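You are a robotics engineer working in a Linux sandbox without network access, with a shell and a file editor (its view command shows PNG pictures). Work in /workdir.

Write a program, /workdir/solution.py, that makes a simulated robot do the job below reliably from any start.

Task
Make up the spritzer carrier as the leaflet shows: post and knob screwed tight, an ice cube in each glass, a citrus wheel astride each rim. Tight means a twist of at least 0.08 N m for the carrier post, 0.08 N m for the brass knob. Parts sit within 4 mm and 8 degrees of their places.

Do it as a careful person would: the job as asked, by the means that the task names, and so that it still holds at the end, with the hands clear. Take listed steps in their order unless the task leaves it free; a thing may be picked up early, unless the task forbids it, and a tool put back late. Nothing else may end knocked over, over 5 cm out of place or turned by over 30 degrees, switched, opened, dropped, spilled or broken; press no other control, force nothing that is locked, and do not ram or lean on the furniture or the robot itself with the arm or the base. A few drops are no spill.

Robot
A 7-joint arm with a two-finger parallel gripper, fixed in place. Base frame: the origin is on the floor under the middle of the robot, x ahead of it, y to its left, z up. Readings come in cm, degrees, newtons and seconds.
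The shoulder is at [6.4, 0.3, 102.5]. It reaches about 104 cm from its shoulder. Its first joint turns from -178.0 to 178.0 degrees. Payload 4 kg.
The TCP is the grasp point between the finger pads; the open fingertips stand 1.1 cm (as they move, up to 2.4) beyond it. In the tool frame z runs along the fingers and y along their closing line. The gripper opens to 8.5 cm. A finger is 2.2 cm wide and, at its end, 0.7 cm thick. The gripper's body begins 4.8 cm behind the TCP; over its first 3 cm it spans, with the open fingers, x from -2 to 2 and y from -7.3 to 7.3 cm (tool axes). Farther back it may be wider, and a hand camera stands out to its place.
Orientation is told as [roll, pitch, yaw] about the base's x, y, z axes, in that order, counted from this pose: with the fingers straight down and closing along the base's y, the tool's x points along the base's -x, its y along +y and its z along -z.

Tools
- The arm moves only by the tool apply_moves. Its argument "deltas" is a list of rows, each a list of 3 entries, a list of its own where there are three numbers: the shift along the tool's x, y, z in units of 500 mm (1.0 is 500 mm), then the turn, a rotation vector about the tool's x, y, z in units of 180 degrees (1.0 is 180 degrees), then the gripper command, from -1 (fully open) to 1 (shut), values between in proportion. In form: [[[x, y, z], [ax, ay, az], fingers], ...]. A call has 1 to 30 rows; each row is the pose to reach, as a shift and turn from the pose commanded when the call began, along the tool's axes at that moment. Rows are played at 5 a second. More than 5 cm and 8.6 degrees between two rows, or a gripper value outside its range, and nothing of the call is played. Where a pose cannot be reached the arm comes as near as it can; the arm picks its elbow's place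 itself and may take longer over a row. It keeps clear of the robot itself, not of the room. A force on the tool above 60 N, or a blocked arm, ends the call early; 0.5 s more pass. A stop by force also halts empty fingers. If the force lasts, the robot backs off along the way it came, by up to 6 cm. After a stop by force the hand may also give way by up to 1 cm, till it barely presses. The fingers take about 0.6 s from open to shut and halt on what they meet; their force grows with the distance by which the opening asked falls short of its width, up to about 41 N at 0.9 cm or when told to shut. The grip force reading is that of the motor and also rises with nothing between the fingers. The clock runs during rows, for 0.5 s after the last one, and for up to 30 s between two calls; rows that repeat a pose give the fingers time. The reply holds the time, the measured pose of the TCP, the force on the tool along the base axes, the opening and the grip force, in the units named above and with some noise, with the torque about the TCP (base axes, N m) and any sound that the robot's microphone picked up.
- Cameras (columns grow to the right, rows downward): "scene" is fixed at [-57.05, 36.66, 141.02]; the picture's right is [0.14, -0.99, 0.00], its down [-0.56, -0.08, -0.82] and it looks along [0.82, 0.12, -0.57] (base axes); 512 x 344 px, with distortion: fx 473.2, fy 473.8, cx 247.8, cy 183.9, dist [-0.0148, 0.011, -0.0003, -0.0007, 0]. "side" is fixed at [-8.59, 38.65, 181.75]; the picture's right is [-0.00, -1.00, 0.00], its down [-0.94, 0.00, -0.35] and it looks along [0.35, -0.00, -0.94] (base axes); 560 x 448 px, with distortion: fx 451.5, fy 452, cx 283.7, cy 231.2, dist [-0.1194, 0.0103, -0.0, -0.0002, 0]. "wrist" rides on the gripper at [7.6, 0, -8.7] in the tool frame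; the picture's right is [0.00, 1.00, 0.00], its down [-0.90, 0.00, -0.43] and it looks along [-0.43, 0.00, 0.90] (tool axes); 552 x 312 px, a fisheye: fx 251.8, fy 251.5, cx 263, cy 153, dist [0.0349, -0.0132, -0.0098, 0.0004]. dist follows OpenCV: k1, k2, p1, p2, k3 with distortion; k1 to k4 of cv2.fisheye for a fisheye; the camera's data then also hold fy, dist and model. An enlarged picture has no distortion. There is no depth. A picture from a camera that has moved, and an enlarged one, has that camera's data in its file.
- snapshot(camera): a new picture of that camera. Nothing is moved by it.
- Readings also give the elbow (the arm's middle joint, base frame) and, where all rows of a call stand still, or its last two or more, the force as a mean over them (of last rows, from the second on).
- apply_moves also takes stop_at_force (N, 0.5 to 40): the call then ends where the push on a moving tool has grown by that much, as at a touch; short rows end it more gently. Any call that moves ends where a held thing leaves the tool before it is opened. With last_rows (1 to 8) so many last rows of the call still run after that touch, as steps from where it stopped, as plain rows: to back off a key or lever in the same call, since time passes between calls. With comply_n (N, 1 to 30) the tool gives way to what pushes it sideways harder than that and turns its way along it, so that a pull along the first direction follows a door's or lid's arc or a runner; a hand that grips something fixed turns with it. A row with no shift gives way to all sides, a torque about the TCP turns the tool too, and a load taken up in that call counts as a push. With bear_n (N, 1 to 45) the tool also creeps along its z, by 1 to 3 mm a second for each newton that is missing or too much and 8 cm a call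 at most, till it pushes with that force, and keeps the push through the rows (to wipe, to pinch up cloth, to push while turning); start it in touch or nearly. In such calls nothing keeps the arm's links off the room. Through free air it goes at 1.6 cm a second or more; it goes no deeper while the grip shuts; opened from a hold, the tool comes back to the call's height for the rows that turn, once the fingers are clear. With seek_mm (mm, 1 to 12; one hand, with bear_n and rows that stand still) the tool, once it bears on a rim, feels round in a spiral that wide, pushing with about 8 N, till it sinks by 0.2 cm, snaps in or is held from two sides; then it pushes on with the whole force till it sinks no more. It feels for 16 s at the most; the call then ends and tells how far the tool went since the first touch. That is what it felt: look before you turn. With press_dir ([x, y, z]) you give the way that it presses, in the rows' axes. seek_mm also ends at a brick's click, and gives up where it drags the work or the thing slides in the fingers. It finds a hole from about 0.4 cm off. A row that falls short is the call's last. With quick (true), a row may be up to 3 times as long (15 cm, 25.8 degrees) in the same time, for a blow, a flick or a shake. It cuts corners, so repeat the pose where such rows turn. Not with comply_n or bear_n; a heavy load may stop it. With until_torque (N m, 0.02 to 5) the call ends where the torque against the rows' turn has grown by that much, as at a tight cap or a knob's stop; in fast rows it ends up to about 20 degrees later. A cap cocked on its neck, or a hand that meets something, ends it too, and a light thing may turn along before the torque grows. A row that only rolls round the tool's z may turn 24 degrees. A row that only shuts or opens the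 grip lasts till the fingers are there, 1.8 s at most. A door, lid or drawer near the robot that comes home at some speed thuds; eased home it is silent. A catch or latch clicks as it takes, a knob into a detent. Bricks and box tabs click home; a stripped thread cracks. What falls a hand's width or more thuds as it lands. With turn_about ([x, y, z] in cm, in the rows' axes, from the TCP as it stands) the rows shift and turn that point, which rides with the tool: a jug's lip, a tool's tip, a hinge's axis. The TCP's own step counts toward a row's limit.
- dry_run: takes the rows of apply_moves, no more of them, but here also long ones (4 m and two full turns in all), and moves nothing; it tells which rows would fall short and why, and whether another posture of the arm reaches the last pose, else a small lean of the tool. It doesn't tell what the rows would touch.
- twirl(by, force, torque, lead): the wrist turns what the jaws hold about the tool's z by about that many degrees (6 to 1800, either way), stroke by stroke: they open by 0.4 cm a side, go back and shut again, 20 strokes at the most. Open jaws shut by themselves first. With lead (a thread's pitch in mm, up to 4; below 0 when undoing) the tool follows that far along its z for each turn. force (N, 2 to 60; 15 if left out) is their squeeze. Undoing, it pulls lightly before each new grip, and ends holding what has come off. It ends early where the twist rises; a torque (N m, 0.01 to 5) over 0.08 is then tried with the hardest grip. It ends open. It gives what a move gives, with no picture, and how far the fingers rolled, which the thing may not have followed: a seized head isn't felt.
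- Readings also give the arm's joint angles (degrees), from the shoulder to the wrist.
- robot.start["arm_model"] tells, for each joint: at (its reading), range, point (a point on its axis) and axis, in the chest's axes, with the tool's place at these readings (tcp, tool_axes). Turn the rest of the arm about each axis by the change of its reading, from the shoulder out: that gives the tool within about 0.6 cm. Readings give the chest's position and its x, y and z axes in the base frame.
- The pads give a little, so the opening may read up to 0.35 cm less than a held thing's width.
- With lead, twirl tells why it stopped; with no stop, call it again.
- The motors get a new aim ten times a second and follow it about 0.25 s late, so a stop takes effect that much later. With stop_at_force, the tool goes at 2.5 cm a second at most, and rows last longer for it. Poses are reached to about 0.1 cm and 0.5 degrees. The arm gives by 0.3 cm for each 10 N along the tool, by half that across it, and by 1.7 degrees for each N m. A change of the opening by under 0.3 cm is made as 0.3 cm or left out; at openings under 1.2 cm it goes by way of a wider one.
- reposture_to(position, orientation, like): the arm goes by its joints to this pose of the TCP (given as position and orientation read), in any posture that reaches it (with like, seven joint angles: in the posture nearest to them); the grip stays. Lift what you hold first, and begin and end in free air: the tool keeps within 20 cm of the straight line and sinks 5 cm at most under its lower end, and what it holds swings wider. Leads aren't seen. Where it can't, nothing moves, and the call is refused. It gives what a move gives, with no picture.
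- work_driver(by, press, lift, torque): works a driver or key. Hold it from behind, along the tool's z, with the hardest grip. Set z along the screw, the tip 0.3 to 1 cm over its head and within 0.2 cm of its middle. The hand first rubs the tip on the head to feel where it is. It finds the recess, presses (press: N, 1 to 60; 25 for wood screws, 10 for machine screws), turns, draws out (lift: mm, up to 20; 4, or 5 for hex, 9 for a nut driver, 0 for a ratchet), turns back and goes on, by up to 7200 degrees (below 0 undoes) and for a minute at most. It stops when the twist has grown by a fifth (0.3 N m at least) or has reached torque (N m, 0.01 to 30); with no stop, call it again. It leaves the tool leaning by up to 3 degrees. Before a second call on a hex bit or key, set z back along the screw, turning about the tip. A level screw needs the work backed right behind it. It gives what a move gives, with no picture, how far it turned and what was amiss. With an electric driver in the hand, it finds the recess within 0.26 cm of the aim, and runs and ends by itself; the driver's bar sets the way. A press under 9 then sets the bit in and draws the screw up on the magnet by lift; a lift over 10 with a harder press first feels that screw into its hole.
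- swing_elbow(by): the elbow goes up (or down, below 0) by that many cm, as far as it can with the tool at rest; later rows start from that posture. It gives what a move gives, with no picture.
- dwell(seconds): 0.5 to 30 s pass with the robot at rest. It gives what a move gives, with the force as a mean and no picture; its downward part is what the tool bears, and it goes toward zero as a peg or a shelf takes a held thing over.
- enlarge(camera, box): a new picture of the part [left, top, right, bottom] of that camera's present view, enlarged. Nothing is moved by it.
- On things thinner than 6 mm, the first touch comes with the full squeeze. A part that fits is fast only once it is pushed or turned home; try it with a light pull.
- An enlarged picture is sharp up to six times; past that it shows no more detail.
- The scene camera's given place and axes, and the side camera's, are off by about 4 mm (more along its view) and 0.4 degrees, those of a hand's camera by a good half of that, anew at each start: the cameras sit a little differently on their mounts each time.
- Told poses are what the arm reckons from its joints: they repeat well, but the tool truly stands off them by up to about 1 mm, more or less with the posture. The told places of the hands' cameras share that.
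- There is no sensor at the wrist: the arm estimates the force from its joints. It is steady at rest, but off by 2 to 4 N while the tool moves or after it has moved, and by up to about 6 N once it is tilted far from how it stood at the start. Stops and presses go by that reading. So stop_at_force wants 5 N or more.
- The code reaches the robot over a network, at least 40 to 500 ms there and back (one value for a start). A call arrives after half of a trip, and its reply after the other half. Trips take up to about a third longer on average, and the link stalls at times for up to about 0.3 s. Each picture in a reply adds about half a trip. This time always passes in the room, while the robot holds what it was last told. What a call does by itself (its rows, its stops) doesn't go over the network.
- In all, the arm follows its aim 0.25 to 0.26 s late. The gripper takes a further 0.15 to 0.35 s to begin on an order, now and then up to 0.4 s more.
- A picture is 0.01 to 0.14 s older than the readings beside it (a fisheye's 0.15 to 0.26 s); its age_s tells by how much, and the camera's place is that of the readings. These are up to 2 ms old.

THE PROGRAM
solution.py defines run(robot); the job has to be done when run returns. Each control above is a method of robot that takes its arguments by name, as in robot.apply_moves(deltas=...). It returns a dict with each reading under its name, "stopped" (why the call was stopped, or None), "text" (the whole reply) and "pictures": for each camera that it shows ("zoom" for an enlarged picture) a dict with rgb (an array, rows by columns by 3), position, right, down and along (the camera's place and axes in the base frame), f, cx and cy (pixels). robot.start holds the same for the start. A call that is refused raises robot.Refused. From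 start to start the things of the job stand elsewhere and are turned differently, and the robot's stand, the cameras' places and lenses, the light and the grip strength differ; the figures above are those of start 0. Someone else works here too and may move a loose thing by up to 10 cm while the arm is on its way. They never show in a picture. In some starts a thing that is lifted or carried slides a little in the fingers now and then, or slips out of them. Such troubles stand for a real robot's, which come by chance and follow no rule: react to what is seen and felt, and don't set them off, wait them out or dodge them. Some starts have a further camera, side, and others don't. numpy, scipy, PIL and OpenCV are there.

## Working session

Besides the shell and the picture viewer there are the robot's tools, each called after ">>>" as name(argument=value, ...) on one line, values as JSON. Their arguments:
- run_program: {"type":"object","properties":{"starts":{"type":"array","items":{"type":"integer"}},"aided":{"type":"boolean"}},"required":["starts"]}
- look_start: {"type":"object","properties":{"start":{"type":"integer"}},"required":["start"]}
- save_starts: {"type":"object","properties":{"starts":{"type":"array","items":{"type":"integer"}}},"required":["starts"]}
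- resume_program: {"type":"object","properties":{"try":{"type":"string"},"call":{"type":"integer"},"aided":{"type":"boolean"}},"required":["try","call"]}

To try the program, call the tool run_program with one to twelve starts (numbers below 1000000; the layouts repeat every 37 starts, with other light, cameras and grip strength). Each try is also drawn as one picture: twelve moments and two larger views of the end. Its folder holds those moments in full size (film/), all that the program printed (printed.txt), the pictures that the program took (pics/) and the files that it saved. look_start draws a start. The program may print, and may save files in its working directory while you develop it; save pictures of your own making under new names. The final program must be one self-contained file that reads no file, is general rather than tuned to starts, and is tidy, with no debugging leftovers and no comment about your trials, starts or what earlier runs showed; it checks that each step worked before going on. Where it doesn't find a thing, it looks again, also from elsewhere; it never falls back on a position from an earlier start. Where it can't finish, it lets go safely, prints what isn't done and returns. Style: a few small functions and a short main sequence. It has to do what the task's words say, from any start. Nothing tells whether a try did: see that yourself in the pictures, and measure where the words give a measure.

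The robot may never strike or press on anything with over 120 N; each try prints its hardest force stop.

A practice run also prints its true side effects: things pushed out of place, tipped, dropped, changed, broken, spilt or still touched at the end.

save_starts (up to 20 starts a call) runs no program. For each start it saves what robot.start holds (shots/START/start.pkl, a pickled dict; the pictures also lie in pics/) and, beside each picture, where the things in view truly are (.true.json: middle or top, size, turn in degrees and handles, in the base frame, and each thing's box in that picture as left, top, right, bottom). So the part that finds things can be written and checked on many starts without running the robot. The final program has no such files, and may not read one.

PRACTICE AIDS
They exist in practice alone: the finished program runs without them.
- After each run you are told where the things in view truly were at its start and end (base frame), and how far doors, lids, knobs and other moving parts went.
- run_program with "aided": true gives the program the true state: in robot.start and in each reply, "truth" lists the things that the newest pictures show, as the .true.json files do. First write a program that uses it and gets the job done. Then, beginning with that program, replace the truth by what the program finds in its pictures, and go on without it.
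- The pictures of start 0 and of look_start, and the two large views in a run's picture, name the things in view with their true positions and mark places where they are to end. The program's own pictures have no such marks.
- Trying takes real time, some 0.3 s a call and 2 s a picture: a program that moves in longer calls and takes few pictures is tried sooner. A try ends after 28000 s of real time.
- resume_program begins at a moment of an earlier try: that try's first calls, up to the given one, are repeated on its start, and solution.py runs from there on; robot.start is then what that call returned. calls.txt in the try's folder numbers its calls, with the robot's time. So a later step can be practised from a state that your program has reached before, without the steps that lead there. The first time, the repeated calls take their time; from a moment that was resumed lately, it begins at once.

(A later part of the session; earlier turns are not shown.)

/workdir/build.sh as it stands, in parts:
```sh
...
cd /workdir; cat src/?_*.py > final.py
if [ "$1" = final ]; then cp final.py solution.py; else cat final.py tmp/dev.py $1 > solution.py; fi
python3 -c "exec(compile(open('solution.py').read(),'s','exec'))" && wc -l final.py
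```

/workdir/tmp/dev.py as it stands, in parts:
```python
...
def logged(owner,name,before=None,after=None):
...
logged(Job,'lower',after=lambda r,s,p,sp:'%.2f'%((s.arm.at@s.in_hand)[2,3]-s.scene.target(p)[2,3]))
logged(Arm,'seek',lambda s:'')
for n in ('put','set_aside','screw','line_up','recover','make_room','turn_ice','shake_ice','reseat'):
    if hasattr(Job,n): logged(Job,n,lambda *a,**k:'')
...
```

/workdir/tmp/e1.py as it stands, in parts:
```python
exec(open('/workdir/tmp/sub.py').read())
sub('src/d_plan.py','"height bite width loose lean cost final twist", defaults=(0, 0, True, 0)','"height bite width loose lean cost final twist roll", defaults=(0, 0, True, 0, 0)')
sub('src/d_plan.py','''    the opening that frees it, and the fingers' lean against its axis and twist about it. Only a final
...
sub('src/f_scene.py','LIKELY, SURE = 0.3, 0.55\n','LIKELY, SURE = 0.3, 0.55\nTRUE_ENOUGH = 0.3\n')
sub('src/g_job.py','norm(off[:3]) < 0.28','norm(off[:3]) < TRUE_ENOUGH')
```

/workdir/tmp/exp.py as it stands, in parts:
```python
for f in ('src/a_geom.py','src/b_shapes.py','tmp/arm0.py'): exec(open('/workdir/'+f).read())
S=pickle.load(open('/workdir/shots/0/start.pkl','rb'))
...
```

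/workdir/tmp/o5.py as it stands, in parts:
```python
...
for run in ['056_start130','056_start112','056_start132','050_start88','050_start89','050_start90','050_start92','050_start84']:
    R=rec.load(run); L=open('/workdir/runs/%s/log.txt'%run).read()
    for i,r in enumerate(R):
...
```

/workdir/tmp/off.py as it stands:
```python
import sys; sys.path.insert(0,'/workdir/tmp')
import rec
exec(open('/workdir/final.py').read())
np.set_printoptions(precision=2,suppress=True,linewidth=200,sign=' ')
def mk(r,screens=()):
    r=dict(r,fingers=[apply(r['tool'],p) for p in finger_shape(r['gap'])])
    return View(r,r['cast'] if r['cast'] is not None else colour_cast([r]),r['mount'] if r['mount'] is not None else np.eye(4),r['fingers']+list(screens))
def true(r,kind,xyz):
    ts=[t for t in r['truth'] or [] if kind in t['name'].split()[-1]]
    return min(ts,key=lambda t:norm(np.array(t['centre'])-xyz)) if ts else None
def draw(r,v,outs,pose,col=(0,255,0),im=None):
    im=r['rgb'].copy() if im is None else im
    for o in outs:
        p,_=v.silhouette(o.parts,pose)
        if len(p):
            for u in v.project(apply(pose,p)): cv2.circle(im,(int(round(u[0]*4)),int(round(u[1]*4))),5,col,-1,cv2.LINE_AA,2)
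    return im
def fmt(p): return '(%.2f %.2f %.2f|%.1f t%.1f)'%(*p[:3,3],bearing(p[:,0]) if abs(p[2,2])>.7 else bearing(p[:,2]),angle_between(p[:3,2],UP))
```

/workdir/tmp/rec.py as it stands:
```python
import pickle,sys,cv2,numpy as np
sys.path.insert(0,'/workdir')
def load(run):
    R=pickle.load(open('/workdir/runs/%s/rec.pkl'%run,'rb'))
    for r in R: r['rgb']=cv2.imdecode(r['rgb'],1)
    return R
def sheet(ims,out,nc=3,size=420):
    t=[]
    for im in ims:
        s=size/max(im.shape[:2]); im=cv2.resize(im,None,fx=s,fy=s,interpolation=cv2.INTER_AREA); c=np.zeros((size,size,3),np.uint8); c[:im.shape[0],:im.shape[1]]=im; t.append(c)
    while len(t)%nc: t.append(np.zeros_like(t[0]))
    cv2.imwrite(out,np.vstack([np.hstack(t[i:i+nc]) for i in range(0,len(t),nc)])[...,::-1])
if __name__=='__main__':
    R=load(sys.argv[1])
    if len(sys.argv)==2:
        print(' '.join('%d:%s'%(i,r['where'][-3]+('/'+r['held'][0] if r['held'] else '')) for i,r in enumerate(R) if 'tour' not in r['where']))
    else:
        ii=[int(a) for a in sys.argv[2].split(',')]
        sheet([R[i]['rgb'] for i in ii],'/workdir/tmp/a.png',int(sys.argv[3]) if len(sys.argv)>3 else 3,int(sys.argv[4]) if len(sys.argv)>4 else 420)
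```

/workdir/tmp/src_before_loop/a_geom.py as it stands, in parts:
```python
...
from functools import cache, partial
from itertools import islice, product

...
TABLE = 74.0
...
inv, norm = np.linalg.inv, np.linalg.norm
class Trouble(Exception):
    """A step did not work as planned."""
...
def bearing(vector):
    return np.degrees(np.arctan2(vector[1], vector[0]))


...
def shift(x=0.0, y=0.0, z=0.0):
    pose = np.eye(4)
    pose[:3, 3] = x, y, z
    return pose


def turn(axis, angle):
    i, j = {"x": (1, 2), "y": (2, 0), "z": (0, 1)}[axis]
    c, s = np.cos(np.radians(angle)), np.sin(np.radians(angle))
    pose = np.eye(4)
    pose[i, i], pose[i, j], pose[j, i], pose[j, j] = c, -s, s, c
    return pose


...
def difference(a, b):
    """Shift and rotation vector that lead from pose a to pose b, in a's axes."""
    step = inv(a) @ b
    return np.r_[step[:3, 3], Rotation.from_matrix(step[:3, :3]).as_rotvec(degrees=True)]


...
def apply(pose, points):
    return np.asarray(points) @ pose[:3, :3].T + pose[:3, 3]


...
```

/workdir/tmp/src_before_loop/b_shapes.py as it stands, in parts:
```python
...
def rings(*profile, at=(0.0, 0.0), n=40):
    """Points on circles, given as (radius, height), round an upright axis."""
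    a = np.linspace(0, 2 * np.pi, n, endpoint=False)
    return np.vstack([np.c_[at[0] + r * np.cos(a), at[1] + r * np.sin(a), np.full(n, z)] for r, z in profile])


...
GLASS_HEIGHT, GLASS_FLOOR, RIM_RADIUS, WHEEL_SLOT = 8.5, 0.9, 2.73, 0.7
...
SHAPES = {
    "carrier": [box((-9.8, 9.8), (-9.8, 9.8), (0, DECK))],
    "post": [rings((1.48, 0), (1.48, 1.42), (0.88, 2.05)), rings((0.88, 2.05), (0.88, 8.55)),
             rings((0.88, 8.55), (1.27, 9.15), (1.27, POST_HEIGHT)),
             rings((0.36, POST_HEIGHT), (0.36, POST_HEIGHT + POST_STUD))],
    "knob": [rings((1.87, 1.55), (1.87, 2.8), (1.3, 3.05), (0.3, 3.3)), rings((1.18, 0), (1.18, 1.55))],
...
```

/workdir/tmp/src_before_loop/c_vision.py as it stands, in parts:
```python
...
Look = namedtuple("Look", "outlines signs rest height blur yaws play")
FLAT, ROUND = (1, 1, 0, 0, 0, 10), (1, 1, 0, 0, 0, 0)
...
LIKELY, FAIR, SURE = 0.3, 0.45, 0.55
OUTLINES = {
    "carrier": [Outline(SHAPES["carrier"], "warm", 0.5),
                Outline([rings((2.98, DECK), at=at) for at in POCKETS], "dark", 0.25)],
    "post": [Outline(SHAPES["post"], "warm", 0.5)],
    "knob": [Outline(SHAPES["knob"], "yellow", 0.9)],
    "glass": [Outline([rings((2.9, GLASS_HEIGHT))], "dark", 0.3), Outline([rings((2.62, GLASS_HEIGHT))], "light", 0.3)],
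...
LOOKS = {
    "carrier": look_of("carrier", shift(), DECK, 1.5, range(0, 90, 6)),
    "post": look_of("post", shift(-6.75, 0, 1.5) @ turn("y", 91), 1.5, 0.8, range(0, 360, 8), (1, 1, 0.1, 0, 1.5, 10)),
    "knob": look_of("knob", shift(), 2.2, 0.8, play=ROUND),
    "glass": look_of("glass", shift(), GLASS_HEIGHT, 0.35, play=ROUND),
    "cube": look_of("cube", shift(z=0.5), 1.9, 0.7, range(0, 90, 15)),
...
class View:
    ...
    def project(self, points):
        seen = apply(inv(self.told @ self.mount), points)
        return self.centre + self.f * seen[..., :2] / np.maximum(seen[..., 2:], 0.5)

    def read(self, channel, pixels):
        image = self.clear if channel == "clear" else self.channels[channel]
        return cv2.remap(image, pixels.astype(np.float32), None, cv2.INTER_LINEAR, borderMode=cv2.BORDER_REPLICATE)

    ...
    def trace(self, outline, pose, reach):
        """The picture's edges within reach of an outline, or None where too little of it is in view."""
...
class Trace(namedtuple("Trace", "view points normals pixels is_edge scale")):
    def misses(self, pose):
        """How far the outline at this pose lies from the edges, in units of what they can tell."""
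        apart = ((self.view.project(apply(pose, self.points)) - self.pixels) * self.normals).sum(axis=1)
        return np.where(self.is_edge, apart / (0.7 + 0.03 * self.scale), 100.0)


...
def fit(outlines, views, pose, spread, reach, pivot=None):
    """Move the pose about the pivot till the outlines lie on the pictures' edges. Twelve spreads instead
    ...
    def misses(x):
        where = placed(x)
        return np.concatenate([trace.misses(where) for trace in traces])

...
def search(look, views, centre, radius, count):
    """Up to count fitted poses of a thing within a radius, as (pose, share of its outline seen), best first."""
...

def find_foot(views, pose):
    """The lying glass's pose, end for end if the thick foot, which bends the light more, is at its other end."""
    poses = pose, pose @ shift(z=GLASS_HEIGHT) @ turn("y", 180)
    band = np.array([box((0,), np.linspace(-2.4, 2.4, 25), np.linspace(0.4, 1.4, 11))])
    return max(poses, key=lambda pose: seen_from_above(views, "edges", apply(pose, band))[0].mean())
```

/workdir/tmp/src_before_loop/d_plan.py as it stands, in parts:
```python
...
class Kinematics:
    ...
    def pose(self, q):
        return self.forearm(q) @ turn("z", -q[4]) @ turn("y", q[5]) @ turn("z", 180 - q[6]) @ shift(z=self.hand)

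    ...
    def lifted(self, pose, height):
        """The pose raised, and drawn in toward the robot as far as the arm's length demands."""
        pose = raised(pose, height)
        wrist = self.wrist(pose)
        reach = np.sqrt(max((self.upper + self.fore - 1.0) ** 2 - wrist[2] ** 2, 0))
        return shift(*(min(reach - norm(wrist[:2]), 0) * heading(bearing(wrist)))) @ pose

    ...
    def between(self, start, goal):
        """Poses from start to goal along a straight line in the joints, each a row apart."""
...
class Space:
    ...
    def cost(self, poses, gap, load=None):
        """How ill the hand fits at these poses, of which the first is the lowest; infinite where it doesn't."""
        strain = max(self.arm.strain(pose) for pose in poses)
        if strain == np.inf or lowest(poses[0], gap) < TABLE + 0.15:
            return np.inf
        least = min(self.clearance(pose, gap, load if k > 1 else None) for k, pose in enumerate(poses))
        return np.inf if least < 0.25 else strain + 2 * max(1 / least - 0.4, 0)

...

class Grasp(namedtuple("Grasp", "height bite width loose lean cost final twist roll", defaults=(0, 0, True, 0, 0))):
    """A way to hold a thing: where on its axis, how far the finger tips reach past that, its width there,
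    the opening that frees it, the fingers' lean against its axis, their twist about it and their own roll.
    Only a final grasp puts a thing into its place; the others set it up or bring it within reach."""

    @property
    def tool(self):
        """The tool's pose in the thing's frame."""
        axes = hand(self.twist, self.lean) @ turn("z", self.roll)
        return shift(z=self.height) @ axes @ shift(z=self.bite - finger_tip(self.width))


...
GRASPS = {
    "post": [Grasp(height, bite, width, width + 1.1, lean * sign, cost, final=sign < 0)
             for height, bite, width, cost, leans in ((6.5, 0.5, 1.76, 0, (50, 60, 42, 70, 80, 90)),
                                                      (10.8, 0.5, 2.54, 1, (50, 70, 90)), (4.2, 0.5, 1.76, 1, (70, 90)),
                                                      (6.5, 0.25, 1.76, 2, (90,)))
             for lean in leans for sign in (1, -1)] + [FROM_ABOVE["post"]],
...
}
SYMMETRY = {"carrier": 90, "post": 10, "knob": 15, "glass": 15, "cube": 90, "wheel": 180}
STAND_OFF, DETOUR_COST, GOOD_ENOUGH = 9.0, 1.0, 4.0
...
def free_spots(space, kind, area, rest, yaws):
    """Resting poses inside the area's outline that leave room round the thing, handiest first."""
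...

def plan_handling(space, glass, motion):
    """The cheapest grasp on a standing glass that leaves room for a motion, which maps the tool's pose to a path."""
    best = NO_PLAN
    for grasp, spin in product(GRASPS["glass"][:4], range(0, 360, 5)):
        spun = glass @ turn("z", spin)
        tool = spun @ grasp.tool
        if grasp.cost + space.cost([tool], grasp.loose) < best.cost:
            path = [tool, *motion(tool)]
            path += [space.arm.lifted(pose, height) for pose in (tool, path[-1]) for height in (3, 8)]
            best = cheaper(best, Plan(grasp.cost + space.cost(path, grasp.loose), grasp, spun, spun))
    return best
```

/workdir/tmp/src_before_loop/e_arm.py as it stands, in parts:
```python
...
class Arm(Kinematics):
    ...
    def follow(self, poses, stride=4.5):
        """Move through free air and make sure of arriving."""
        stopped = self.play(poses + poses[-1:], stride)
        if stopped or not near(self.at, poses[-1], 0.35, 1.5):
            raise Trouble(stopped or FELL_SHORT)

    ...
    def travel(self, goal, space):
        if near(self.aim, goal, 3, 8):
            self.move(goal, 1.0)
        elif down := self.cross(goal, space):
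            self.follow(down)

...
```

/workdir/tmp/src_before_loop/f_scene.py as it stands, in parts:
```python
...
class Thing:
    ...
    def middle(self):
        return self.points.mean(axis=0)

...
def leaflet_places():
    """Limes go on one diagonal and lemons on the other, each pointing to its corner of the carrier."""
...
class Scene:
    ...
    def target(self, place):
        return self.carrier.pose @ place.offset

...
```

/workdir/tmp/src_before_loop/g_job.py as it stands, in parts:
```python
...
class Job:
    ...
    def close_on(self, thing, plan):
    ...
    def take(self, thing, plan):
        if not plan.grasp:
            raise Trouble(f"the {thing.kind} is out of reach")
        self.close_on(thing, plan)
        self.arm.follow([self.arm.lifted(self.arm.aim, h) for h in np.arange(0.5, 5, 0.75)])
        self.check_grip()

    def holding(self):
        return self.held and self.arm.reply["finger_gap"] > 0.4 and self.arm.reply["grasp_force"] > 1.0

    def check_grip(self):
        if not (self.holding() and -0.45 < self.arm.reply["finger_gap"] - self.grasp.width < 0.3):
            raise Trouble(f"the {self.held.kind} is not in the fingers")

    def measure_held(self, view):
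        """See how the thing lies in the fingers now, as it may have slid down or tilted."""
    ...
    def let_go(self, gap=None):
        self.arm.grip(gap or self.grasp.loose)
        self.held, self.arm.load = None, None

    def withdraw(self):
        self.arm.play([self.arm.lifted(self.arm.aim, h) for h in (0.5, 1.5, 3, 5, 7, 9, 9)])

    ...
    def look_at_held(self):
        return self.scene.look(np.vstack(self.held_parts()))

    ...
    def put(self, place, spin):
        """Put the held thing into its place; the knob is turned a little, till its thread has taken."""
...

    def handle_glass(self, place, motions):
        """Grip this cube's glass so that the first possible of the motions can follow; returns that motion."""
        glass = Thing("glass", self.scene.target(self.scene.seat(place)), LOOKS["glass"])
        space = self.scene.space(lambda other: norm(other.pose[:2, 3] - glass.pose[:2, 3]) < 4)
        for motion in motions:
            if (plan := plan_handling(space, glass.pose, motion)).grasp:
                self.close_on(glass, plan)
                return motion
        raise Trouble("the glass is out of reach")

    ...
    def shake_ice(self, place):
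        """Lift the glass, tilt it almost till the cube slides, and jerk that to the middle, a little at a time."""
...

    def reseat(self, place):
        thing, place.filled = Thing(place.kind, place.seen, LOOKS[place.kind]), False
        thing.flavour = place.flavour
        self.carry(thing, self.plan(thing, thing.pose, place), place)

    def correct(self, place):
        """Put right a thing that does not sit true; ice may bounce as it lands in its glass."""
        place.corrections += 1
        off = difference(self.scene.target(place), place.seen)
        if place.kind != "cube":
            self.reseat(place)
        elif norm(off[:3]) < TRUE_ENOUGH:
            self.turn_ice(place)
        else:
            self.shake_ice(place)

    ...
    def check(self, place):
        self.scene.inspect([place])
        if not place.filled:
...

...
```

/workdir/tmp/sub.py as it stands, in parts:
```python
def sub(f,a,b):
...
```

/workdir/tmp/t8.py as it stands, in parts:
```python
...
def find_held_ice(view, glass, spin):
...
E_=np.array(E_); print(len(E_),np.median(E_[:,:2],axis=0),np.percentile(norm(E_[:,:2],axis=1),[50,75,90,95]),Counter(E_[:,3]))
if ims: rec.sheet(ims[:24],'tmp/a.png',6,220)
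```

```bash
cd /workdir; cat > tmp/ed.py <<'E'
exec(open('tmp/sub.py').read())
sub('src/d_plan.py','''def plan_handling(space, glass, motion):''','''def plan_handling(space, glass, grasps, motion):''')
sub('src/d_plan.py','''product(GRASPS["glass"][:4], range(0, 360, 5))''','''product(grasps, range(0, 360, 5))''')
sub('src/d_plan.py','''SYMMETRY = {''','''# A lean brings the camera over the held glass's mouth.
LOOKING_IN = [Grasp(6.7, 1.7, 5.8, 7.6, lean, cost) for lean, cost in ((15, 0), (20, 0.5), (10, 1), (5, 4), (0, 5))]
SYMMETRY = {''')
sub('src/c_vision.py','''def find_foot(views, pose):''','''def find_held_ice(view, floor, yaw):
    """The pose of the ice on a held glass's floor, or None. The wall bends the light, so only the mouth is used."""
    mouth = view.project(apply(floor, rings((2.5, GLASS_HEIGHT - GLASS_FLOOR)))).astype(np.int32)
    view.clear = cv2.fillConvexPoly(np.zeros_like(view.clear), mouth, 1)
    height = floor[2, 3] - TABLE
    look = Look(OUTLINES["cube"], OUTLINES["cube"], shift(z=height), height + 2.7, 0.5, (yaw,), (0.5, 0.5, 0, 0, 0, 5))
    return next((pose for pose, share in search(look, [view], floor[:3, 3], 1.0, 1) if share > FAIR), None)


def find_foot(views, pose):''')
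between('src/g_job.py','    def handle_glass(','    def reseat(','''    def space_round(self, glass):
        return self.scene.space(lambda other: norm(other.pose[:2, 3] - glass[:2, 3]) < 4)

    def handle_glass(self, glass, grasps, motions):
        """Grip a placed glass so that the first possible of the motions can follow; returns that motion."""
        space = self.space_round(glass)
        for motion in motions:
            if (plan := plan_handling(space, glass, grasps, motion)).grasp:
                self.close_on(Thing("glass", glass, LOOKS["glass"]), plan)
                return motion
        raise Trouble("the glass is out of reach")

    def turn_ice(self, place):
        """Turn the glass in its pocket, as far as there is room, till the cube is square with the carrier."""
        glass = self.scene.target(self.scene.seat(place))

        def turning(angle, tool):
            return [glass @ turn("z", share * angle) @ inv(glass) @ tool for share in (0.5, 1)]

        twist = -difference(glass, place.seen)[5]
        motion = self.handle_glass(glass, GRASPS["glass"][:4], [partial(turning, twist / parts) for parts in (1, 2, 3)])
        self.arm.follow(motion(self.arm.aim))
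        self.let_go()
        self.withdraw()

    def jerking(self, tool, slide):
        """Poses from the tool's on that tilt the held glass almost till its ice slides that way, and jerk it."""
        hinge = shift(*tool[:3, 3]) @ turn("z", bearing(slide))
        steps = [(share, 0) for share in (0, 0.35, 0.65, 0.85, 0.95, 1, 1)]
        steps += [(1, 1.0), (1, 0), (1, 0)] * int(np.clip(round(norm(slide) / 0.2), 1, 3))
        steps += [(share, 0) for share in (0.8, 0.4, 0, 0)]
        return [hinge @ shift(jerk) @ turn("y", share * self.ice_tilt) @ inv(hinge) @ tool for share, jerk in steps]

    def coax_ice(self, slide, yaw, space):
        """Jerk the held glass, a little at a time, till its ice is seen to lie in the middle."""
        arm = self.arm
        for _ in range(12):
            path = self.jerking(arm.aim, slide)
            if norm(slide) < 0.15 or space.cost(path, self.grasp.width) == np.inf:
                return
            arm.follow(path)
            view = self.look_at_held()
            self.measure_held(view)
            floor = arm.at @ self.in_hand @ shift(z=GLASS_FLOOR)
            if (ice := find_held_ice(view, floor, yaw)) is None:
                return
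            before, slide, yaw = slide, (floor - ice)[:3, 3], bearing(ice[:, 0])
            moved = (before - slide) @ before / norm(before)
            self.ice_tilt = np.clip(self.ice_tilt + 2 * (min(norm(before), 0.25) - moved), 10, 13.5)

    def centre_ice(self, place):
        """Lift the glass and shake its ice to the middle: over its pocket, or else over a free spot of the table."""
        arm, scene, seat = self.arm, self.scene, self.scene.seat(place)
        glass, slide = scene.target(seat), (scene.target(place) - place.seen)[:3, 3]
        space = self.space_round(glass)

        def shaking(spot, tool):
            return self.jerking(arm.lifted(spot @ inv(glass) @ tool, 4.25), slide)

        spots = islice(free_spots(space, "glass", scene.area, shift(), (0,)), 4)
        spots = chain([glass], (shift(*(spot - glass)[:3, 3]) @ glass for spot in spots))
        hover = self.handle_glass(glass, LOOKING_IN, (partial(shaking, spot) for spot in spots))(arm.aim)[0]
        spin = turn("z", bearing((inv(glass) @ self.held.pose)[:, 0]))
        self.lift()
        arm.travel(hover, scene.space())
        self.coax_ice(slide, bearing(place.seen[:, 0]), space)
        self.put(seat, spin)

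''')
sub('src/g_job.py','''        self.close_on(thing, plan)
        self.arm.follow([self.arm.lifted(self.arm.aim, h) for h in np.arange(0.5, 5, 0.75)])
        self.check_grip()
''','''        self.close_on(thing, plan)
        self.lift()

    def lift(self):
        self.arm.follow([self.arm.lifted(self.arm.aim, h) for h in np.arange(0.5, 5, 0.75)])
        self.check_grip()
''')
sub('src/g_job.py','self.shake_ice(place)','self.centre_ice(place)')
sub('src/a_geom.py','import islice, product','import chain, islice, product')
s=open('tmp/dev.py').read().replace("'shake_ice'","'centre_ice'")
s=s.replace("logged(Arm,'seek'","""logged(None,'find_held_ice',after=lambda r,v,f,y:'tilt %.1f '%JOB.ice_tilt+('None' if r is None else str((r-f)[:2,3]))+' '+true_rel(f))
def true_rel(f):
    T=LAST.get('truth')
    if not T: return ''
    g,c=(min((t for t in T if t['name'].split()[-1]==k),key=lambda t:norm(np.array(t['centre'])-f[:3,3]),default=None) for k in('glass','cube'))
    return 'TRUE %s'%(np.array(c['centre'])-g['centre'])[:2] if g and c else 'TRUE ?'
logged(Arm,'seek'""")
open('tmp/dev.py','w').write(s)
E
python3 tmp/ed.py; cat > tmp/exp2.py <<'E'
_fill=Job.fill; RNG=np.random.default_rng(1)
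def fill(s,place):
    if place.kind=='wheel': place.done=True; place.kind='post'; return
    first=place.kind=='cube' and not hasattr(place,'upset')
    _fill(s,place)
    if first:
        place.upset=1; seat=s.scene.seat(place); glass=s.scene.target(seat)
        def tipping(d,tool):
            up=s.arm.lifted(tool,4.25); h=shift(*up[:3,3])@turn('z',d)
            return [s.arm.lifted(tool,x) for x in (0.5,1.5,3,4.25)]+[h@turn('y',t)@inv(h)@up for t in (7,14,19,19,19,19,19,12,5,0)]
        d0=bearing(s.arm.shoulder-glass[:3,3])+RNG.uniform(-120,120)*(sum(hasattr(p,'upset') for p in s.scene.places)>1)
        m=s.handle_glass(glass,GRASPS['glass'][:4],[partial(tipping,d0+a) for a in (0,40,-40,90,-90)])
        spin=turn('z',bearing((inv(glass)@s.held.pose)[:,0]))
        s.arm.follow(m(s.arm.aim)); s.put(seat,spin); place.done=False; s.check(place)
        if not place.done: _fill(s,place)
        if all(p.done for p in s.scene.places if p.kind=='cube'): s.scene.places=[p for p in s.scene.places if p.kind!='wheel']
Job.fill=fill
E
./build.sh tmp/exp2.py
```

```text
1547 final.py
```

>>> run_program(starts=[149,171,177,178], aided=true)

```text
start 149: the program ran to its end; ended at 1211 s after 477 calls; force stops 0; side effects: none; picture: runs/077_start149/film.png
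truly, at the start (base frame, cm): spritzer carrier middle [42.8, 54.9, 76.0], turned 38.0 degrees; spritzer glass middle [23.5, 45.1, 78.2], turned -132.0 degrees; berry ice cube middle [46.9, 22.7, 75.9], turned -54.0 degrees; lime wheel middle [58.4, 43.8, 76.9], turned 49.0 degrees; spritzer glass middle [11.1, 59.1, 78.2], turned 6.0 degrees; berry ice cube middle [50.9, 18.3, 75.9], turned -50.0 degrees; lemon wheel middle [62.3, 40.4, 76.9], turned 49.0 degrees; spritzer glass middle [24.5, 61.0, 78.2], turned 19.0 degrees; berry ice cube middle [51.4, 26.8, 75.9], turned -46.0 degrees; lime wheel middle [66.3, 37.0, 76.9], turned 49.0 degrees; spritzer glass middle [22.3, 78.5, 78.2], turned -22.0 degrees; berry ice cube middle [55.4, 22.3, 75.9], turned -42.0 degrees; lemon wheel middle [70.2, 33.6, 76.9], turned 49.0 degrees; carrier post middle [15.9, 69.5, 75.4], turned 121.0 degrees; brass knob middle [34.1, 77.0, 75.6], turned -172.0 degrees; ice dish middle [51.1, 22.5, 74.6], turned -48.0 degrees
truly, at the end (base frame, cm): spritzer carrier middle [42.7, 54.9, 76.0], turned 38.0 degrees; spritzer glass middle [43.8, 62.5, 79.4], turned -91.0 degrees; berry ice cube middle [35.4, 55.8, 77.5], turned -138.0 degrees; lime wheel middle [58.4, 43.8, 76.9], turned 49.0 degrees; spritzer glass middle [50.4, 53.8, 79.4], turned 133.0 degrees; berry ice cube middle [50.9, 53.6, 77.5], turned -52.0 degrees; lemon wheel middle [62.3, 40.4, 76.9], turned 49.0 degrees; spritzer glass middle [35.2, 55.9, 79.4], turned -34.0 degrees; berry ice cube middle [41.7, 47.3, 77.5], turned -138.0 degrees; lime wheel middle [66.3, 37.0, 76.9], turned 49.0 degrees; spritzer glass middle [41.6, 47.3, 79.4], turned 86.0 degrees; berry ice cube middle [43.7, 62.4, 77.5],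 turned -51.0 degrees; lemon wheel middle [70.2, 33.6, 76.9], turned 49.0 degrees; carrier post middle [42.7, 54.9, 83.6], turned -83.0 degrees; brass knob middle [42.7, 54.9, 91.0], turned -113.0 degrees; leaflet middle [65.0, 65.8, 87.3], turned -48.0 degrees
10 done 678 s  ['cube:close_on the arm fell short', 'cube:track_carrier the carrier is no longer where it w', 'centre_ice', 'centre_ice', 'turn_ice', 'centre_ice'] c 0.13/2 c 0.11/5 c 0.17/4 c 0.74/1

start 171: the program ran to its end; ended at 1407 s after 564 calls; force stops 0; side effects: none; picture: runs/077_start171/film.png
truly, at the start (base frame, cm): spritzer carrier middle [46.4, 46.4, 76.0], turned 135.0 degrees; spritzer glass middle [21.8, 38.4, 78.2], turned 64.0 degrees; berry ice cube middle [48.1, 22.5, 75.9], turned -54.0 degrees; lime wheel middle [60.7, 31.4, 76.9], turned 56.0 degrees; spritzer glass middle [15.9, 44.7, 78.2], turned 52.0 degrees; berry ice cube middle [52.2, 18.0, 75.9], turned -50.0 degrees; lemon wheel middle [65.0, 28.4, 76.9], turned 56.0 degrees; spritzer glass middle [33.9, 32.3, 78.2], turned -168.0 degrees; berry ice cube middle [52.6, 26.5, 75.9], turned -46.0 degrees; lime wheel middle [69.3, 25.5, 76.9], turned 56.0 degrees; spritzer glass middle [40.6, 72.8, 78.2], turned -28.0 degrees; berry ice cube middle [56.6, 22.1, 75.9], turned -42.0 degrees; lemon wheel middle [73.6, 22.6, 76.9], turned 56.0 degrees; carrier post middle [27.8, 57.1, 75.4], turned -154.0 degrees; brass knob middle [23.2, 64.3, 75.6], turned -70.0 degrees; ice dish middle [52.4, 22.3, 74.6], turned -48.0 degrees
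truly, at the end (base frame, cm): spritzer carrier middle [46.3, 46.4, 76.0], turned 135.0 degrees; spritzer glass middle [53.9, 46.4, 79.4], turned 49.0 degrees; berry ice cube middle [38.7, 46.7, 77.5], turned 44.0 degrees; lime wheel middle [60.7, 31.4, 76.9], turned 56.0 degrees; spritzer glass middle [38.8, 46.6, 79.4], turned -166.0 degrees; berry ice cube middle [53.8, 46.5, 77.5], turned -131.0 degrees; lemon wheel middle [65.0, 28.4, 76.9], turned 56.0 degrees; spritzer glass middle [46.5, 54.2, 79.4], turned -123.0 degrees; berry ice cube middle [46.4, 38.7, 77.5], turned -45.0 degrees; lime wheel middle [69.3, 25.5, 76.9], turned 56.0 degrees; spritzer glass middle [46.3, 38.8, 79.4], turned -7.0 degrees; berry ice cube middle [46.6, 54.2, 77.5], turned -133.0 degrees; lemon wheel middle [73.6, 22.6, 76.9], turned 56.0 degrees; carrier post middle [46.3, 46.4, 83.6], turned 145.0 degrees; brass knob middle [46.3, 46.4, 91.0], turned 58.0 degrees; leaflet middle [69.2, 56.8, 87.3], turned -43.0 degrees
10 done 802 s  ['glass:sight the glass is no longer where it was', 'centre_ice', 'centre_ice', 'centre_ice', 'centre_ice', 'turn_ice', 'centre_ice', 'centre_ice', 'turn_ice', 'centre_ice', 'turn_ice'] c 0.17/-0 c 0.15/1 c 0.30/4 c 0.17/2

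start 177: the program ran to its end; ended at 1280 s after 499 calls; force stops 0; side effects: none; picture: runs/077_start177/film.png
truly, at the start (base frame, cm): spritzer carrier middle [32.8, 42.3, 76.0], turned -40.0 degrees; spritzer glass middle [16.5, 54.2, 78.2], turned -123.0 degrees; berry ice cube middle [44.1, 13.9, 75.9], turned -50.0 degrees; lime wheel middle [54.9, 25.5, 76.9], turned 62.0 degrees; spritzer glass middle [11.9, 45.1, 78.2], turned -34.0 degrees; berry ice cube middle [48.4, 9.7, 75.9], turned -46.0 degrees; lemon wheel middle [59.5, 23.1, 76.9], turned 62.0 degrees; spritzer glass middle [36.6, 23.2, 78.2], turned 33.0 degrees; berry ice cube middle [48.2, 18.2, 75.9], turned -42.0 degrees; lime wheel middle [64.1, 20.7, 76.9], turned 62.0 degrees; spritzer glass middle [16.6, 35.6, 78.2], turned 45.0 degrees; berry ice cube middle [52.5, 14.1, 75.9], turned -38.0 degrees; lemon wheel middle [68.7, 18.2, 76.9], turned 62.0 degrees; carrier post middle [33.2, 68.2, 75.4], turned 31.0 degrees; brass knob middle [3.4, 58.1, 75.6], turned 12.0 degrees
truly, at the end (base frame, cm): spritzer carrier middle [32.8, 42.3, 76.0], turned -47.0 degrees; spritzer glass middle [40.3, 42.1, 79.4], turned 10.0 degrees; berry ice cube middle [32.3, 34.7, 77.5], turned 43.0 degrees; lime wheel middle [54.9, 25.5, 76.9], turned 62.0 degrees; spritzer glass middle [33.1, 49.9, 79.4], turned 25.0 degrees; berry ice cube middle [25.3, 42.5, 77.5], turned -47.0 degrees; lemon wheel middle [59.5, 23.1, 76.9], turned 62.0 degrees; spritzer glass middle [25.2, 42.5, 79.4], turned -13.0 degrees; berry ice cube middle [40.5, 42.0, 77.5], turned -135.0 degrees; lime wheel middle [64.1, 20.7, 76.9], turned 62.0 degrees; spritzer glass middle [32.4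, 34.7, 79.4], turned 168.0 degrees; berry ice cube middle [33.2, 50.0, 77.5], turned -44.0 degrees; lemon wheel middle [68.7, 18.2, 76.9], turned 62.0 degrees; carrier post middle [32.8, 42.3, 83.6], turned 122.0 degrees; brass knob middle [32.8, 42.3, 91.0], turned 141.0 degrees; leaflet middle [65.3, 51.9, 87.3], turned -49.0 degrees
10 done 721 s  ['centre_ice', 'centre_ice', 'centre_ice', 'centre_ice', 'centre_ice', 'turn_ice', 'centre_ice'] c 0.18/0 c 0.22/-0 c 0.05/1 c 0.15/3

start 178: the program ran to its end; ended at 1284 s after 485 calls; force stops 0; side effects: none; picture: runs/077_start178/film.png
truly, at the start (base frame, cm): spritzer carrier middle [44.6, 54.1, 76.0], turned 42.0 degrees; spritzer glass middle [33.0, 38.9, 78.2], turned -84.0 degrees; berry ice cube middle [48.5, 27.0, 75.9], turned -75.0 degrees; lime wheel middle [60.8, 41.5, 76.9], turned 36.0 degrees; spritzer glass middle [23.5, 81.5, 78.2], turned -178.0 degrees; berry ice cube middle [50.6, 21.4, 75.9], turned -71.0 degrees; lemon wheel middle [63.8, 37.3, 76.9], turned 36.0 degrees; spritzer glass middle [28.2, 69.0, 78.2], turned -177.0 degrees; berry ice cube middle [54.0, 29.1, 75.9], turned -67.0 degrees; lime wheel middle [66.9, 33.1, 76.9], turned 36.0 degrees; spritzer glass middle [18.0, 66.1, 78.2], turned 53.0 degrees; berry ice cube middle [56.2, 23.5, 75.9], turned -63.0 degrees; lemon wheel middle [69.9, 28.9, 76.9], turned 36.0 degrees; carrier post middle [35.7, 75.1, 75.4], turned 137.0 degrees; brass knob middle [24.0, 47.2, 75.6], turned -166.0 degrees
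truly, at the end (base frame, cm): spritzer carrier middle [44.7, 54.1, 76.0], turned 38.0 degrees; spritzer glass middle [45.6, 61.8, 79.4], turned -47.0 degrees; berry ice cube middle [37.2, 55.0, 77.5], turned -140.0 degrees; lime wheel middle [60.8, 41.5, 76.9], turned 36.0 degrees; spritzer glass middle [43.8, 46.6, 79.4], turned -156.0 degrees; berry ice cube middle [52.1, 53.3, 77.5], turned 127.0 degrees; lemon wheel middle [63.8, 37.3, 76.9], turned 36.0 degrees; spritzer glass middle [52.3, 53.2, 79.4], turned -94.0 degrees; berry ice cube middle [44.0, 46.5, 77.5], turned -50.0 degrees; lime wheel middle [66.9, 33.1, 76.9], turned 36.0 degrees; spritzer glass middle [37.2, 55.1, 79.4], turned 63.0 degrees; berry ice cube middle [45.5, 61.7, 77.5], turned -50.0 degrees; lemon wheel middle [69.9, 28.9, 76.9], turned 36.0 degrees; carrier post middle [44.7, 54.1, 83.6], turned -129.0 degrees; brass knob middle [44.7, 54.1, 91.0], turned -63.0 degrees; leaflet middle [60.7, 72.0, 87.3], turned -45.0 degrees
10 done 722 s  ['make_room', 'centre_ice', 'centre_ice', 'centre_ice', 'centre_ice', 'turn_ice', 'centre_ice', 'centre_ice'] c 0.10/2 c 0.08/3 c 0.24/2 c 0.18/-0
```

```bash
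cd /workdir; for s in 149 171 177 178; do echo == $s; grep -E "centre_ice|find_held_ice|judge cube|close_on glass|TROUBLE" runs/077_start$s/log.txt | awk '/centre_ice/{p=1} p' | sed -e 's/ *-> find_held_ice//; s/ *-> judge cube/J/; s/q[0-9.,]* *off//; s/0\.    0\.    0\.//; s/TRUE \[[0-9., ]*\] y.*//; s/close_on glass.*cost/cost/; s/(6.7, 1.7, 5.8, 7.6,//; s/, True, 0, 0)//' | tr -s ' ' | tr '\n' ';' | sed 's/centre_ice/\n/g' | cut -c1-420; echo; done
```

```text
== 149
 
 ; cost 0.3 15, 0; tilt 12.0 [ 0.1 -0.35] TRUE [ 0.1 -0.3]; tilt 12.3 [ 0.09 -0.14] TRUE [ 0.1 -0.1]; tilt 12.4 [-0.39 0.55] TRUE [-0.3 0.6]; tilt 11.0 [-0.35 0.49] TRUE [-0.3 0.5]; tilt 11.4 [-0.15 0.27] TRUE [-0.1 0.2]; tilt 11.3 [-0.1 0.18] TRUE [-0.1 0.2]; tilt 11.6 [ 0.01 0.01] TRUE [ 0. 0.];J True True [-0.04 0.14 3.88] ;cost 0.5 0, 0.0;J True False [-0.3 0.62 4.55] ; 
 ; cost 0.3 15, 0; tilt 11.6 [-0.44 0.22] TRUE [-0.5 0.2]; tilt 11.7 [ 0.44 -0.19] TRUE [ 0.4 -0.2]; tilt 10.3 [ 0.42 -0.2 ] TRUE [ 0.4 -0.1]; tilt 10.7 [ 0.37 -0.17] TRUE [ 0.4 -0.1]; tilt 11.1 [ 0.25 -0.13] TRUE [ 0.3 -0.2]; tilt 11.4 [ 0.24 -0.12] TRUE [ 0.2 -0.1]; tilt 11.8 [ 0.13 -0.04] TRUE [ 0.2 -0.1];J True True [ 0.09 -0.09 5.19] ;J True False [ 0.05 0.12 0. 0. 0. -38.13] ; cost 3.0 20, 1.6666666666666667;J 
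 ; cost 0.3 15, 0; tilt 12.0 [ 0.35 -0.13] TRUE [ 0.3 -0.1]; tilt 12.1 [-0.59 0.2 ] TRUE [-0.6 0.2]; tilt 10.6 [-0.48 0.16] TRUE [-0.4 0.2]; tilt 10.9 [-0.46 0.13] TRUE [-0.4 0.1]; tilt 11.3 [-0.41 0.14] TRUE [-0.4 0.1]; tilt 11.7 [-0.24 0.09] TRUE [-0.2 0.1]; tilt 11.9 [ 0.54 -0.25] TRUE [ 0.6 -0.3]; tilt 10.7 [ 0.5 -0.23] TRUE [ 0.6 -0.3]; tilt 11.1 [ 0.3 -0.13] TRUE [ 0.4 -0.2]; tilt 11.1 [ 0.26 -0.14] TRUE [ 0.3 

== 171
 
 ; cost 3.6 10, 1; tilt 12.0 [ 0.27 0.32] TRUE [ 0.2 0.3];J True False [ 0.04 -0.45 2.41] ; 
 ; cost 0.4 15, 0; tilt 10.1 [ 0.09 0.21] TRUE [ 0.2 0.2]; tilt 10.1 [ 0.03 0.07] TRUE [ 0. 0.];J True True [ 0. -0.16 2.2 ] ;J True True [ 0.03 -0.05 2.05] ;cost 0.5 0, 0.0;J True False [-0.58 -0.22 4.7 ] ; 
 ; cost 0.6 15, 0; tilt 10.2 [ 0.52 -0.34] TRUE [ 0.5 -0.4]; tilt 10.7 [ 0.54 -0.36] TRUE [ 0.5 -0.3]; tilt 11.3 [ 0.54 -0.32] TRUE [ 0.5 -0.4]; tilt 11.8 [-0.26 0.18] TRUE [-0.3 0.1]; tilt 10.4 [-0.28 0.19] TRUE [-0.3 0.2]; tilt 10.9 [-0.21 0.14] TRUE [-0.3 0.1]; tilt 11.2 [-0.2 0.13] TRUE [-0.2 0.2]; tilt 11.7 [-0.13 0.08] TRUE [-0.2 0.1];J True True [ 0.25 0.09 4.41] ;J True False [ -0.08 0.64 0. 0. 0. -14.15] ; 
 ; cost 0.3 15, 0; tilt 12.0 [-0.13 -0.19] TRUE [-0.1 -0.2]; tilt 11.7 [-0.08 -0.09] TRUE [ 0. -0.1];J True False [ -0.08 0.09 0. 0. 0. -13.94] ; cost 1.2 0, 0.0;J True True [-0.13 0.08 -0.33] ;cost 0.5 0, 0.0;J True False [ 0.63 0.16 4.2 ] ; 
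 ; cost 0.3 15, 0; tilt 11.9 [ 0.6 -0.28] TRUE [ 0.7 -0.3]; tilt 10.0 [ 0.58 -0.27] TRUE [ 0.6 -0.2]; tilt 10.5 [ 0.33 -0.17] TRUE [ 0.4 -0.1]; tilt 10.4 [ 0.27 -0.17] TRUE [ 0.4 -0.1]; tilt 10.8 [ 0.26 -0.14] TRUE [ 0.3 -0.2]; tilt 11.3 [ 0.25 -0.1 ] TRUE [ 0.2 -0.1]; tilt 11.7 [ 0.15 -0.13] TRUE [ 0.2 -0.1]; tilt 12.1 [-0.59 0.48] TRUE [-0.5 0.5]; tilt 10.5 [-0.41 0.37] TRUE [-0.4 0.4]; tilt 10.6 [-0.37 0.3 ] TRUE 
 ; cost 0.3 15, 0; tilt 10.3 [-0.62 0.34] TRUE [-0.6 0.3]; tilt 10.0 [-0.47 0.23] TRUE [-0.5 0.3]; tilt 10.1 [-0.36 0.16] TRUE [-0.4 0.2]; tilt 10.4 [-0.31 0.15] TRUE [-0.3 0.1]; tilt 10.8 [-0.09 0.07] TRUE [-0.1 0. ];J True False [ 0.14 -0.06 5.84] ; cost 0.6 0, 0.0;J True True [ 0.17 -0.11 0.21] ;J True True [-0.01 -0.11 1.86] ;cost 0.5 0, 0.0;J True False [-0.76 -0.12 5.32] ; 
 ; cost 0.3 15, 0; tilt 10.8 [ 0.39 -0.26] TRUE [ 0.4 -0.2]; tilt 10.7 [ 0.3 -0.21] TRUE [ 0.3 -0.3]; tilt 11.0 [ 0.11 -0.07] TRUE [ 0.1 -0.1];J True False [-0.14 -0.08 6.19] ; cost 0.6 0, 0.0;J True True [-0.17 -0.04 0.66] ;J True True [ 0.14 -0.09 -0.36] ;J True True [-0.15 -0.05 0.63] ;J True True [ 0.29 0.08 4.46] ;J True True [-0.02 -0.17 2.19] ;

== 177
 
 ; cost 0.3 15, 0; tilt 12.0 [ 0.16 0.59] TRUE [ 0.3 0.5]; tilt 10.2 [ 0.12 0.42] TRUE [ 0.1 0.4]; tilt 10.3 [ 0.08 0.36] TRUE [ 0.1 0.3]; tilt 10.7 [ 0.03 0.1 ] TRUE [ 0.1 0. ];J True True [-0.04 -0.12 2.62] ;J True True [-0.07 0.01 0.31] ;cost 0.5 0, 0.0;J True False [-0.42 -0.25 1.59] ; 
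 ; cost 0.6 15, 0; tilt 10.7 [ 0.47 -0.2 ] TRUE [ 0.5 -0.2]; tilt 11.2 [ 0.27 -0.12] TRUE [ 0.3 -0.1]; tilt 11.3 [ 0.22 -0.11] TRUE [ 0.2 -0.1]; tilt 11.7 [ 0.09 -0.04] TRUE [ 0.2 -0.1];J True True [-0.05 0.01 1.77] ;J True False [ 0.24 -0.2 -1.73] ; 
 ; cost 0.6 15, 0; tilt 11.9 [-0.15 0.02] TRUE [-0.1 0. ]; tilt 11.8 [-0.06 0.04] TRUE [-0.1 0. ];J True True [ 0.06 -0.07 -0.21] ;cost 0.5 0, 0.0;J True False [ 0.52 0.25 -0.49] ; 
 ; cost 0.6 15, 0; tilt 11.9 [ 0.56 -0.26] TRUE [ 0.5 -0.2]; tilt 10.0 [ 0.54 -0.26] TRUE [ 0.6 -0.2]; tilt 10.5 [ 0.53 -0.24] TRUE [ 0.5 -0.2]; tilt 11.0 [ 0.46 -0.21] TRUE [ 0.4 -0.2]; tilt 11.3 [ 0.27 -0.14] TRUE [ 0.2 -0.1]; tilt 11.4 [ 0.26 -0.11] TRUE [ 0.2 -0.1]; tilt 11.9 [ 0.16 -0.09] TRUE [ 0.2 -0.1]; tilt 12.1 [ 0.09 -0.03] TRUE [ 0.1 0. ];J True True [-0.12 -0.09 0.16] ;J True False [ 0.18 -0.66 9.54] ; 
 ; cost 0.3 15, 0; tilt 12.3 [ 0.22 0.26] TRUE [ 0.2 0.2]; tilt 12.1 [-0.03 -0.04] TRUE [ 0. -0.1];J True False [ 0.05 0.04 9.93] ; cost 1.0 5, 0.4166666666666667;J True True [-0.03 - 0. -0.26] ;cost 0.5 0, 0.0;J True False [-0.67 -0.24 -0.12] ; 
 ; cost 0.7 15, 0; tilt 11.9 [-0.37 0.09] TRUE [-0.3 0.1]; tilt 10.2 [-0.36 0.08] TRUE [-0.4 0.1]; tilt 10.7 [-0.37 0.07] TRUE [-0.3 0.1]; tilt 11.2 [-0.31 0.08] TRUE [-0.3 0.1]; tilt 11.6 [-0.09 0.01] TRUE [-0.1 0.1];J True True [ 0.17 0.14 0.02] ;J True True [-0.16 -0.1 0.35] ;J True True [ 0.17 0.15 -0.08] ;J True True [-0.05 0.01 1.49] ;J True True [-0.03 -0.15 2.76] ;

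== 178
 
 ; cost 5.0 10, 1; tilt 12.0 [-0.25 -0.21] TRUE [-0.2 -0.2];J True True [-0.3 - 0. 2.46] ;cost 3.8 10, 0.8333333333333334;J True False [-0.66 -0.01 2.22] ; 
 ; cost 3.5 10, 1; tilt 10.8 [-0.41 -0.36] TRUE [-0.4 -0.4]; tilt 11.1 [-0.23 -0.16] TRUE [-0.3 -0.2]; tilt 11.0 [-0.13 -0.08] TRUE [-0.2 -0.1]; tilt 11.3 [-0.1 -0.06] TRUE [-0.2 0. ];J True True [-0.12 0.07 1.95] ;J True True [-0.01 -0.17 -1.17] ;cost 2.7 20, 1.6666666666666667;J True False [ 0.25 -0.6 -1.02] ; 
 ; cost 1.0 15, 0; tilt 11.5 [ 0.43 -0.28] TRUE [ 0.4 -0.3]; tilt 11.8 [-0.27 0.17] TRUE [-0.3 0.2];J True False [-0.11 0.33 -1.21] ; 
 ; cost 0.5 15, 0; tilt 10.6 [-0.2 0.1] TRUE [-0.2 0.1]; tilt 10.8 [-0.23 0.12] TRUE [-0.2 0.1]; tilt 11.4 [-0.11 0.05] TRUE [-0.1 0.1];J True True [-0.06 0.13 -0.57] ;J True False [ 0.17 0.2 9.99] ; cost 1.1 5, 0.4166666666666667;J True True [ 0.23 0.18 0.82] ;cost 0.5 0, 0.0;J True False [ 0.02 0.73 2.84] ; 
 ; cost 0.3 15, 0; tilt 11.6 [-0.41 0.51] TRUE [-0.4 0.5]; tilt 11.9 [-0.31 0.37] TRUE [-0.3 0.4]; tilt 12.1 [-0.26 0.29] TRUE [-0.3 0.4]; tilt 12.4 [-0.13 0.17] TRUE [-0.2 0.1]; tilt 12.5 [ 0.02 -0.06] TRUE [ 0. -0.1];J True True [ 0.01 -0.09 2.59] ;J True True [ 0.02 -0.08 0.04] ;cost 0.5 0, 0.0;J True False [ 0.25 -0.66 0.47] ; 
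 ; cost 0.3 15, 0; tilt 12.4 [-0.48 0.39] TRUE [-0.5 0.4]; tilt 10.3 [-0.46 0.32] TRUE [-0.4 0.4]; tilt 10.7 [-0.37 0.24] TRUE [-0.3 0.3]; tilt 11.0 [ 0.53 -0.33] TRUE [ 0.5 -0.3]; tilt 10.0 [ 0.44 -0.26] TRUE [ 0.4 -0.3]; tilt 10.3 [ 0.42 -0.24] TRUE [ 0.4 -0.2]; tilt 10.7 [ 0.28 -0.2 ] TRUE [ 0.3 -0.2]; tilt 10.9 [ 0.21 -0.13] TRUE [ 0.2 -0.1]; tilt 11.2 [ 0.13 -0.04] TRUE [ 0.1 0. ];J True True [ 0.14 -0.16 1.96] 
```

```bash
cd /workdir; for r in 077_start149 072_start178; do grep -B7 -A1 "TROUBLE in track_carrier" runs/$r/log.txt | cut -c1-170; done; grep -B6 "TROUBLE in close_on the arm fell" runs/077_start149/log.txt | cut -c1-200; python3 - <<'E'
import re,sys
sys.path.insert(0,'tmp'); import rec
ims=[]
for r in ('077_start149','072_start178'):
    t=open('runs/%s/log.txt'%r).read(); i=int(re.findall(r'pic(\d+)',t[:t.index('TROUBLE in track_carrier')])[-1]); ims.append(rec.load(r)[i]['rgb'])
rec.sheet(ims,'tmp/a.png',2,450)
E
```

```text
 #246 apply_m 5  t 742.3 r392 [50.48, 53.92, 82.11] F [-1.3, -2.6, -1.5] gap 5.68 25.8 q51,62,1,44,0,68,-18 
#247 apply_m 15  t 745.9 r394 [50.54, 53.91, 86.46] F [-1.4, -2.0, -3.3] gap 5.68 25.9 q51,60,1,40,0,74,-18 
put 
 line_up 
  #248 apply_m 2  t 746.9 r394 [50.41, 53.96, 87.09] F [0.5, -1.7, -3.7] gap 5.68 26.1 q51,59,1,40,0,74,-18 
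  #249 pic61 [86, 61, 324, 299]
  search [] 2.8 43,58:0.02
  TROUBLE in track_carrier the carrier is no longer where it was
Looking again: the carrier is no longer where it was.
  #305 apply_m 30  t 870.1 r427 [45.66, 61.58, 86.29] F [-0.7, -0.1, -0.1] gap 5.8 21.5 q55,67,-3,24,0,82,-12 
  #306 apply_m 2  t 871.2 r427 [45.69, 61.53, 86.37] F [-0.9, 1.3, -1.2] gap 5.8 20.8 q57,68,0,22,1,84,-14 
  put 
   line_up 
    #307 apply_m 2  t 872.3 r428 [45.69, 61.53, 87.22] F [-1.0, 0.6, -1.9] gap 5.8 21.5 q57,68,0,20,1,86,-14 
    #308 pic83 [201, 59, 438, 296]
    search [] 2.8 
    TROUBLE in track_carrier the carrier is no longer where it was
Looking again: the carrier is no longer where it was.
 #195 pic44 [147, 31, 378, 262]
 -> track_carrier q0.94 (42.92 55.06 74.00|37.6 t0.0)TRUE [42.7, 54.9, 76.0] y38.0 t0 z[74.0, 78.0]
 -> judge cube True True q0.89,0.82,0.82  off [-0.09  0.08  0.    0.    0.    1.64] TRUE [43.7, 62.4, 77.5] y-51.0 t0 z[76.1, 78.9]
close_on glass (43.90 62.62 75.20|37.6 t0.0) cost 3.1 (6.7, 1.7, 5.8, 7.6, 5, 0.4166666666666667, True, 0, 0)
 #196 apply_m 7  t 656.0 r342 [42.27, 58.85, 96.61] F [-0.2, -1.7, -2.2] gap 8.51 0.1 q53,62,-17,19,10,97,62 
 #197 apply_m 4  t 657.5 r342 [43.91, 61.24, 91.57] F [-0.9, 0.0, -0.5] gap 8.51 0.0 q56,74,-16,1,11,102,64 ['out of reach, approached as far as the arm can: row 3 (row 3: joint 4 at its end (1 is at 
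 TROUBLE in close_on the arm fell short
```

View /workdir/tmp/a.png

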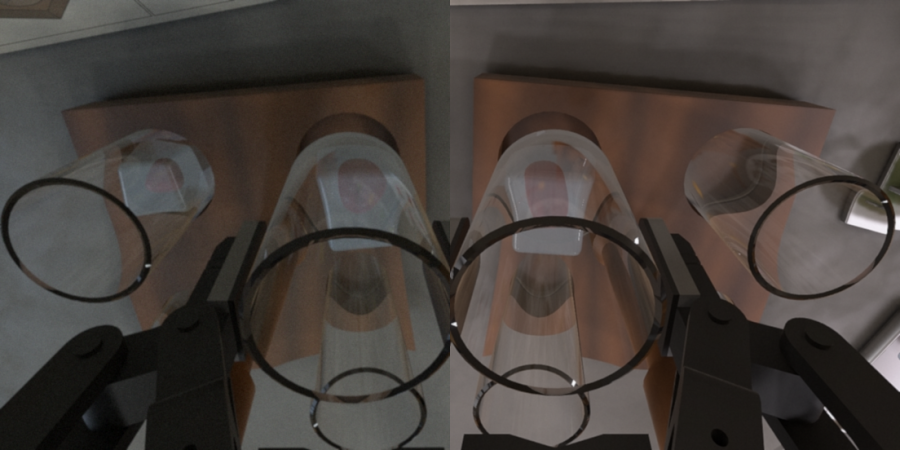

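```bash
cd /workdir; cat > tmp/t10.py <<'E'
exec(open('/workdir/tmp/off.py').read())
ims=[];PL=leaflet_places()
for run,i in (('077_start149',61),('072_start178',83)):
    r=rec.load(run)[i]
    held=[apply(r['tool']@r['held'][1],p) for p in SHAPES['glass']]
    hidden=[apply(r['carrier']@p.offset,part) for p,f in zip(PL,r['filled']) if f for part in SHAPES[p.kind]]
    v=mk(r,held+hidden)
    pose,q=fit(OUTLINES['carrier'],[v],r['carrier'],FLAT,0.8); print(q,difference(r['carrier'],pose))
    im=(r['rgb']*1.8).clip(0,255).astype(np.uint8); im[v.clear<0.5]//=2
    for o in OUTLINES['carrier']:
        t=v.trace(o,r['carrier'],0.4)
        if t:
            print(len(t.points),t.is_edge.sum(),np.round(t.misses(r['carrier'])[::4],1))
            for p,e in zip(v.project(apply(r['carrier'],t.points)),t.is_edge): cv2.circle(im,tuple(int(x) for x in p),2,(0,255,0) if e else (255,0,0),-1)
    ims+=[im,np.dstack([(v.channels['warm']*300+30).clip(0,255)]*3).astype(np.uint8)]
rec.sheet(ims,'tmp/a.png',4,380)
E
python3 tmp/t10.py
```

```text
0.42857142857142855 [ 0.02 -0.04  0.    0.    0.    0.09]
51 37 [ -0.1  -0.5  -1.1 100.  100.  100.    2.6 100.    1.9   4.9   0.2  -0.7  -0.7]
0.4 [-0.23 -0.1   0.    0.    0.    0.92]
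50 24 [100.   -0.3   0.    0.1   6.  100.  100.  100.  100.  100.  100.   -2.5   1.4]
```

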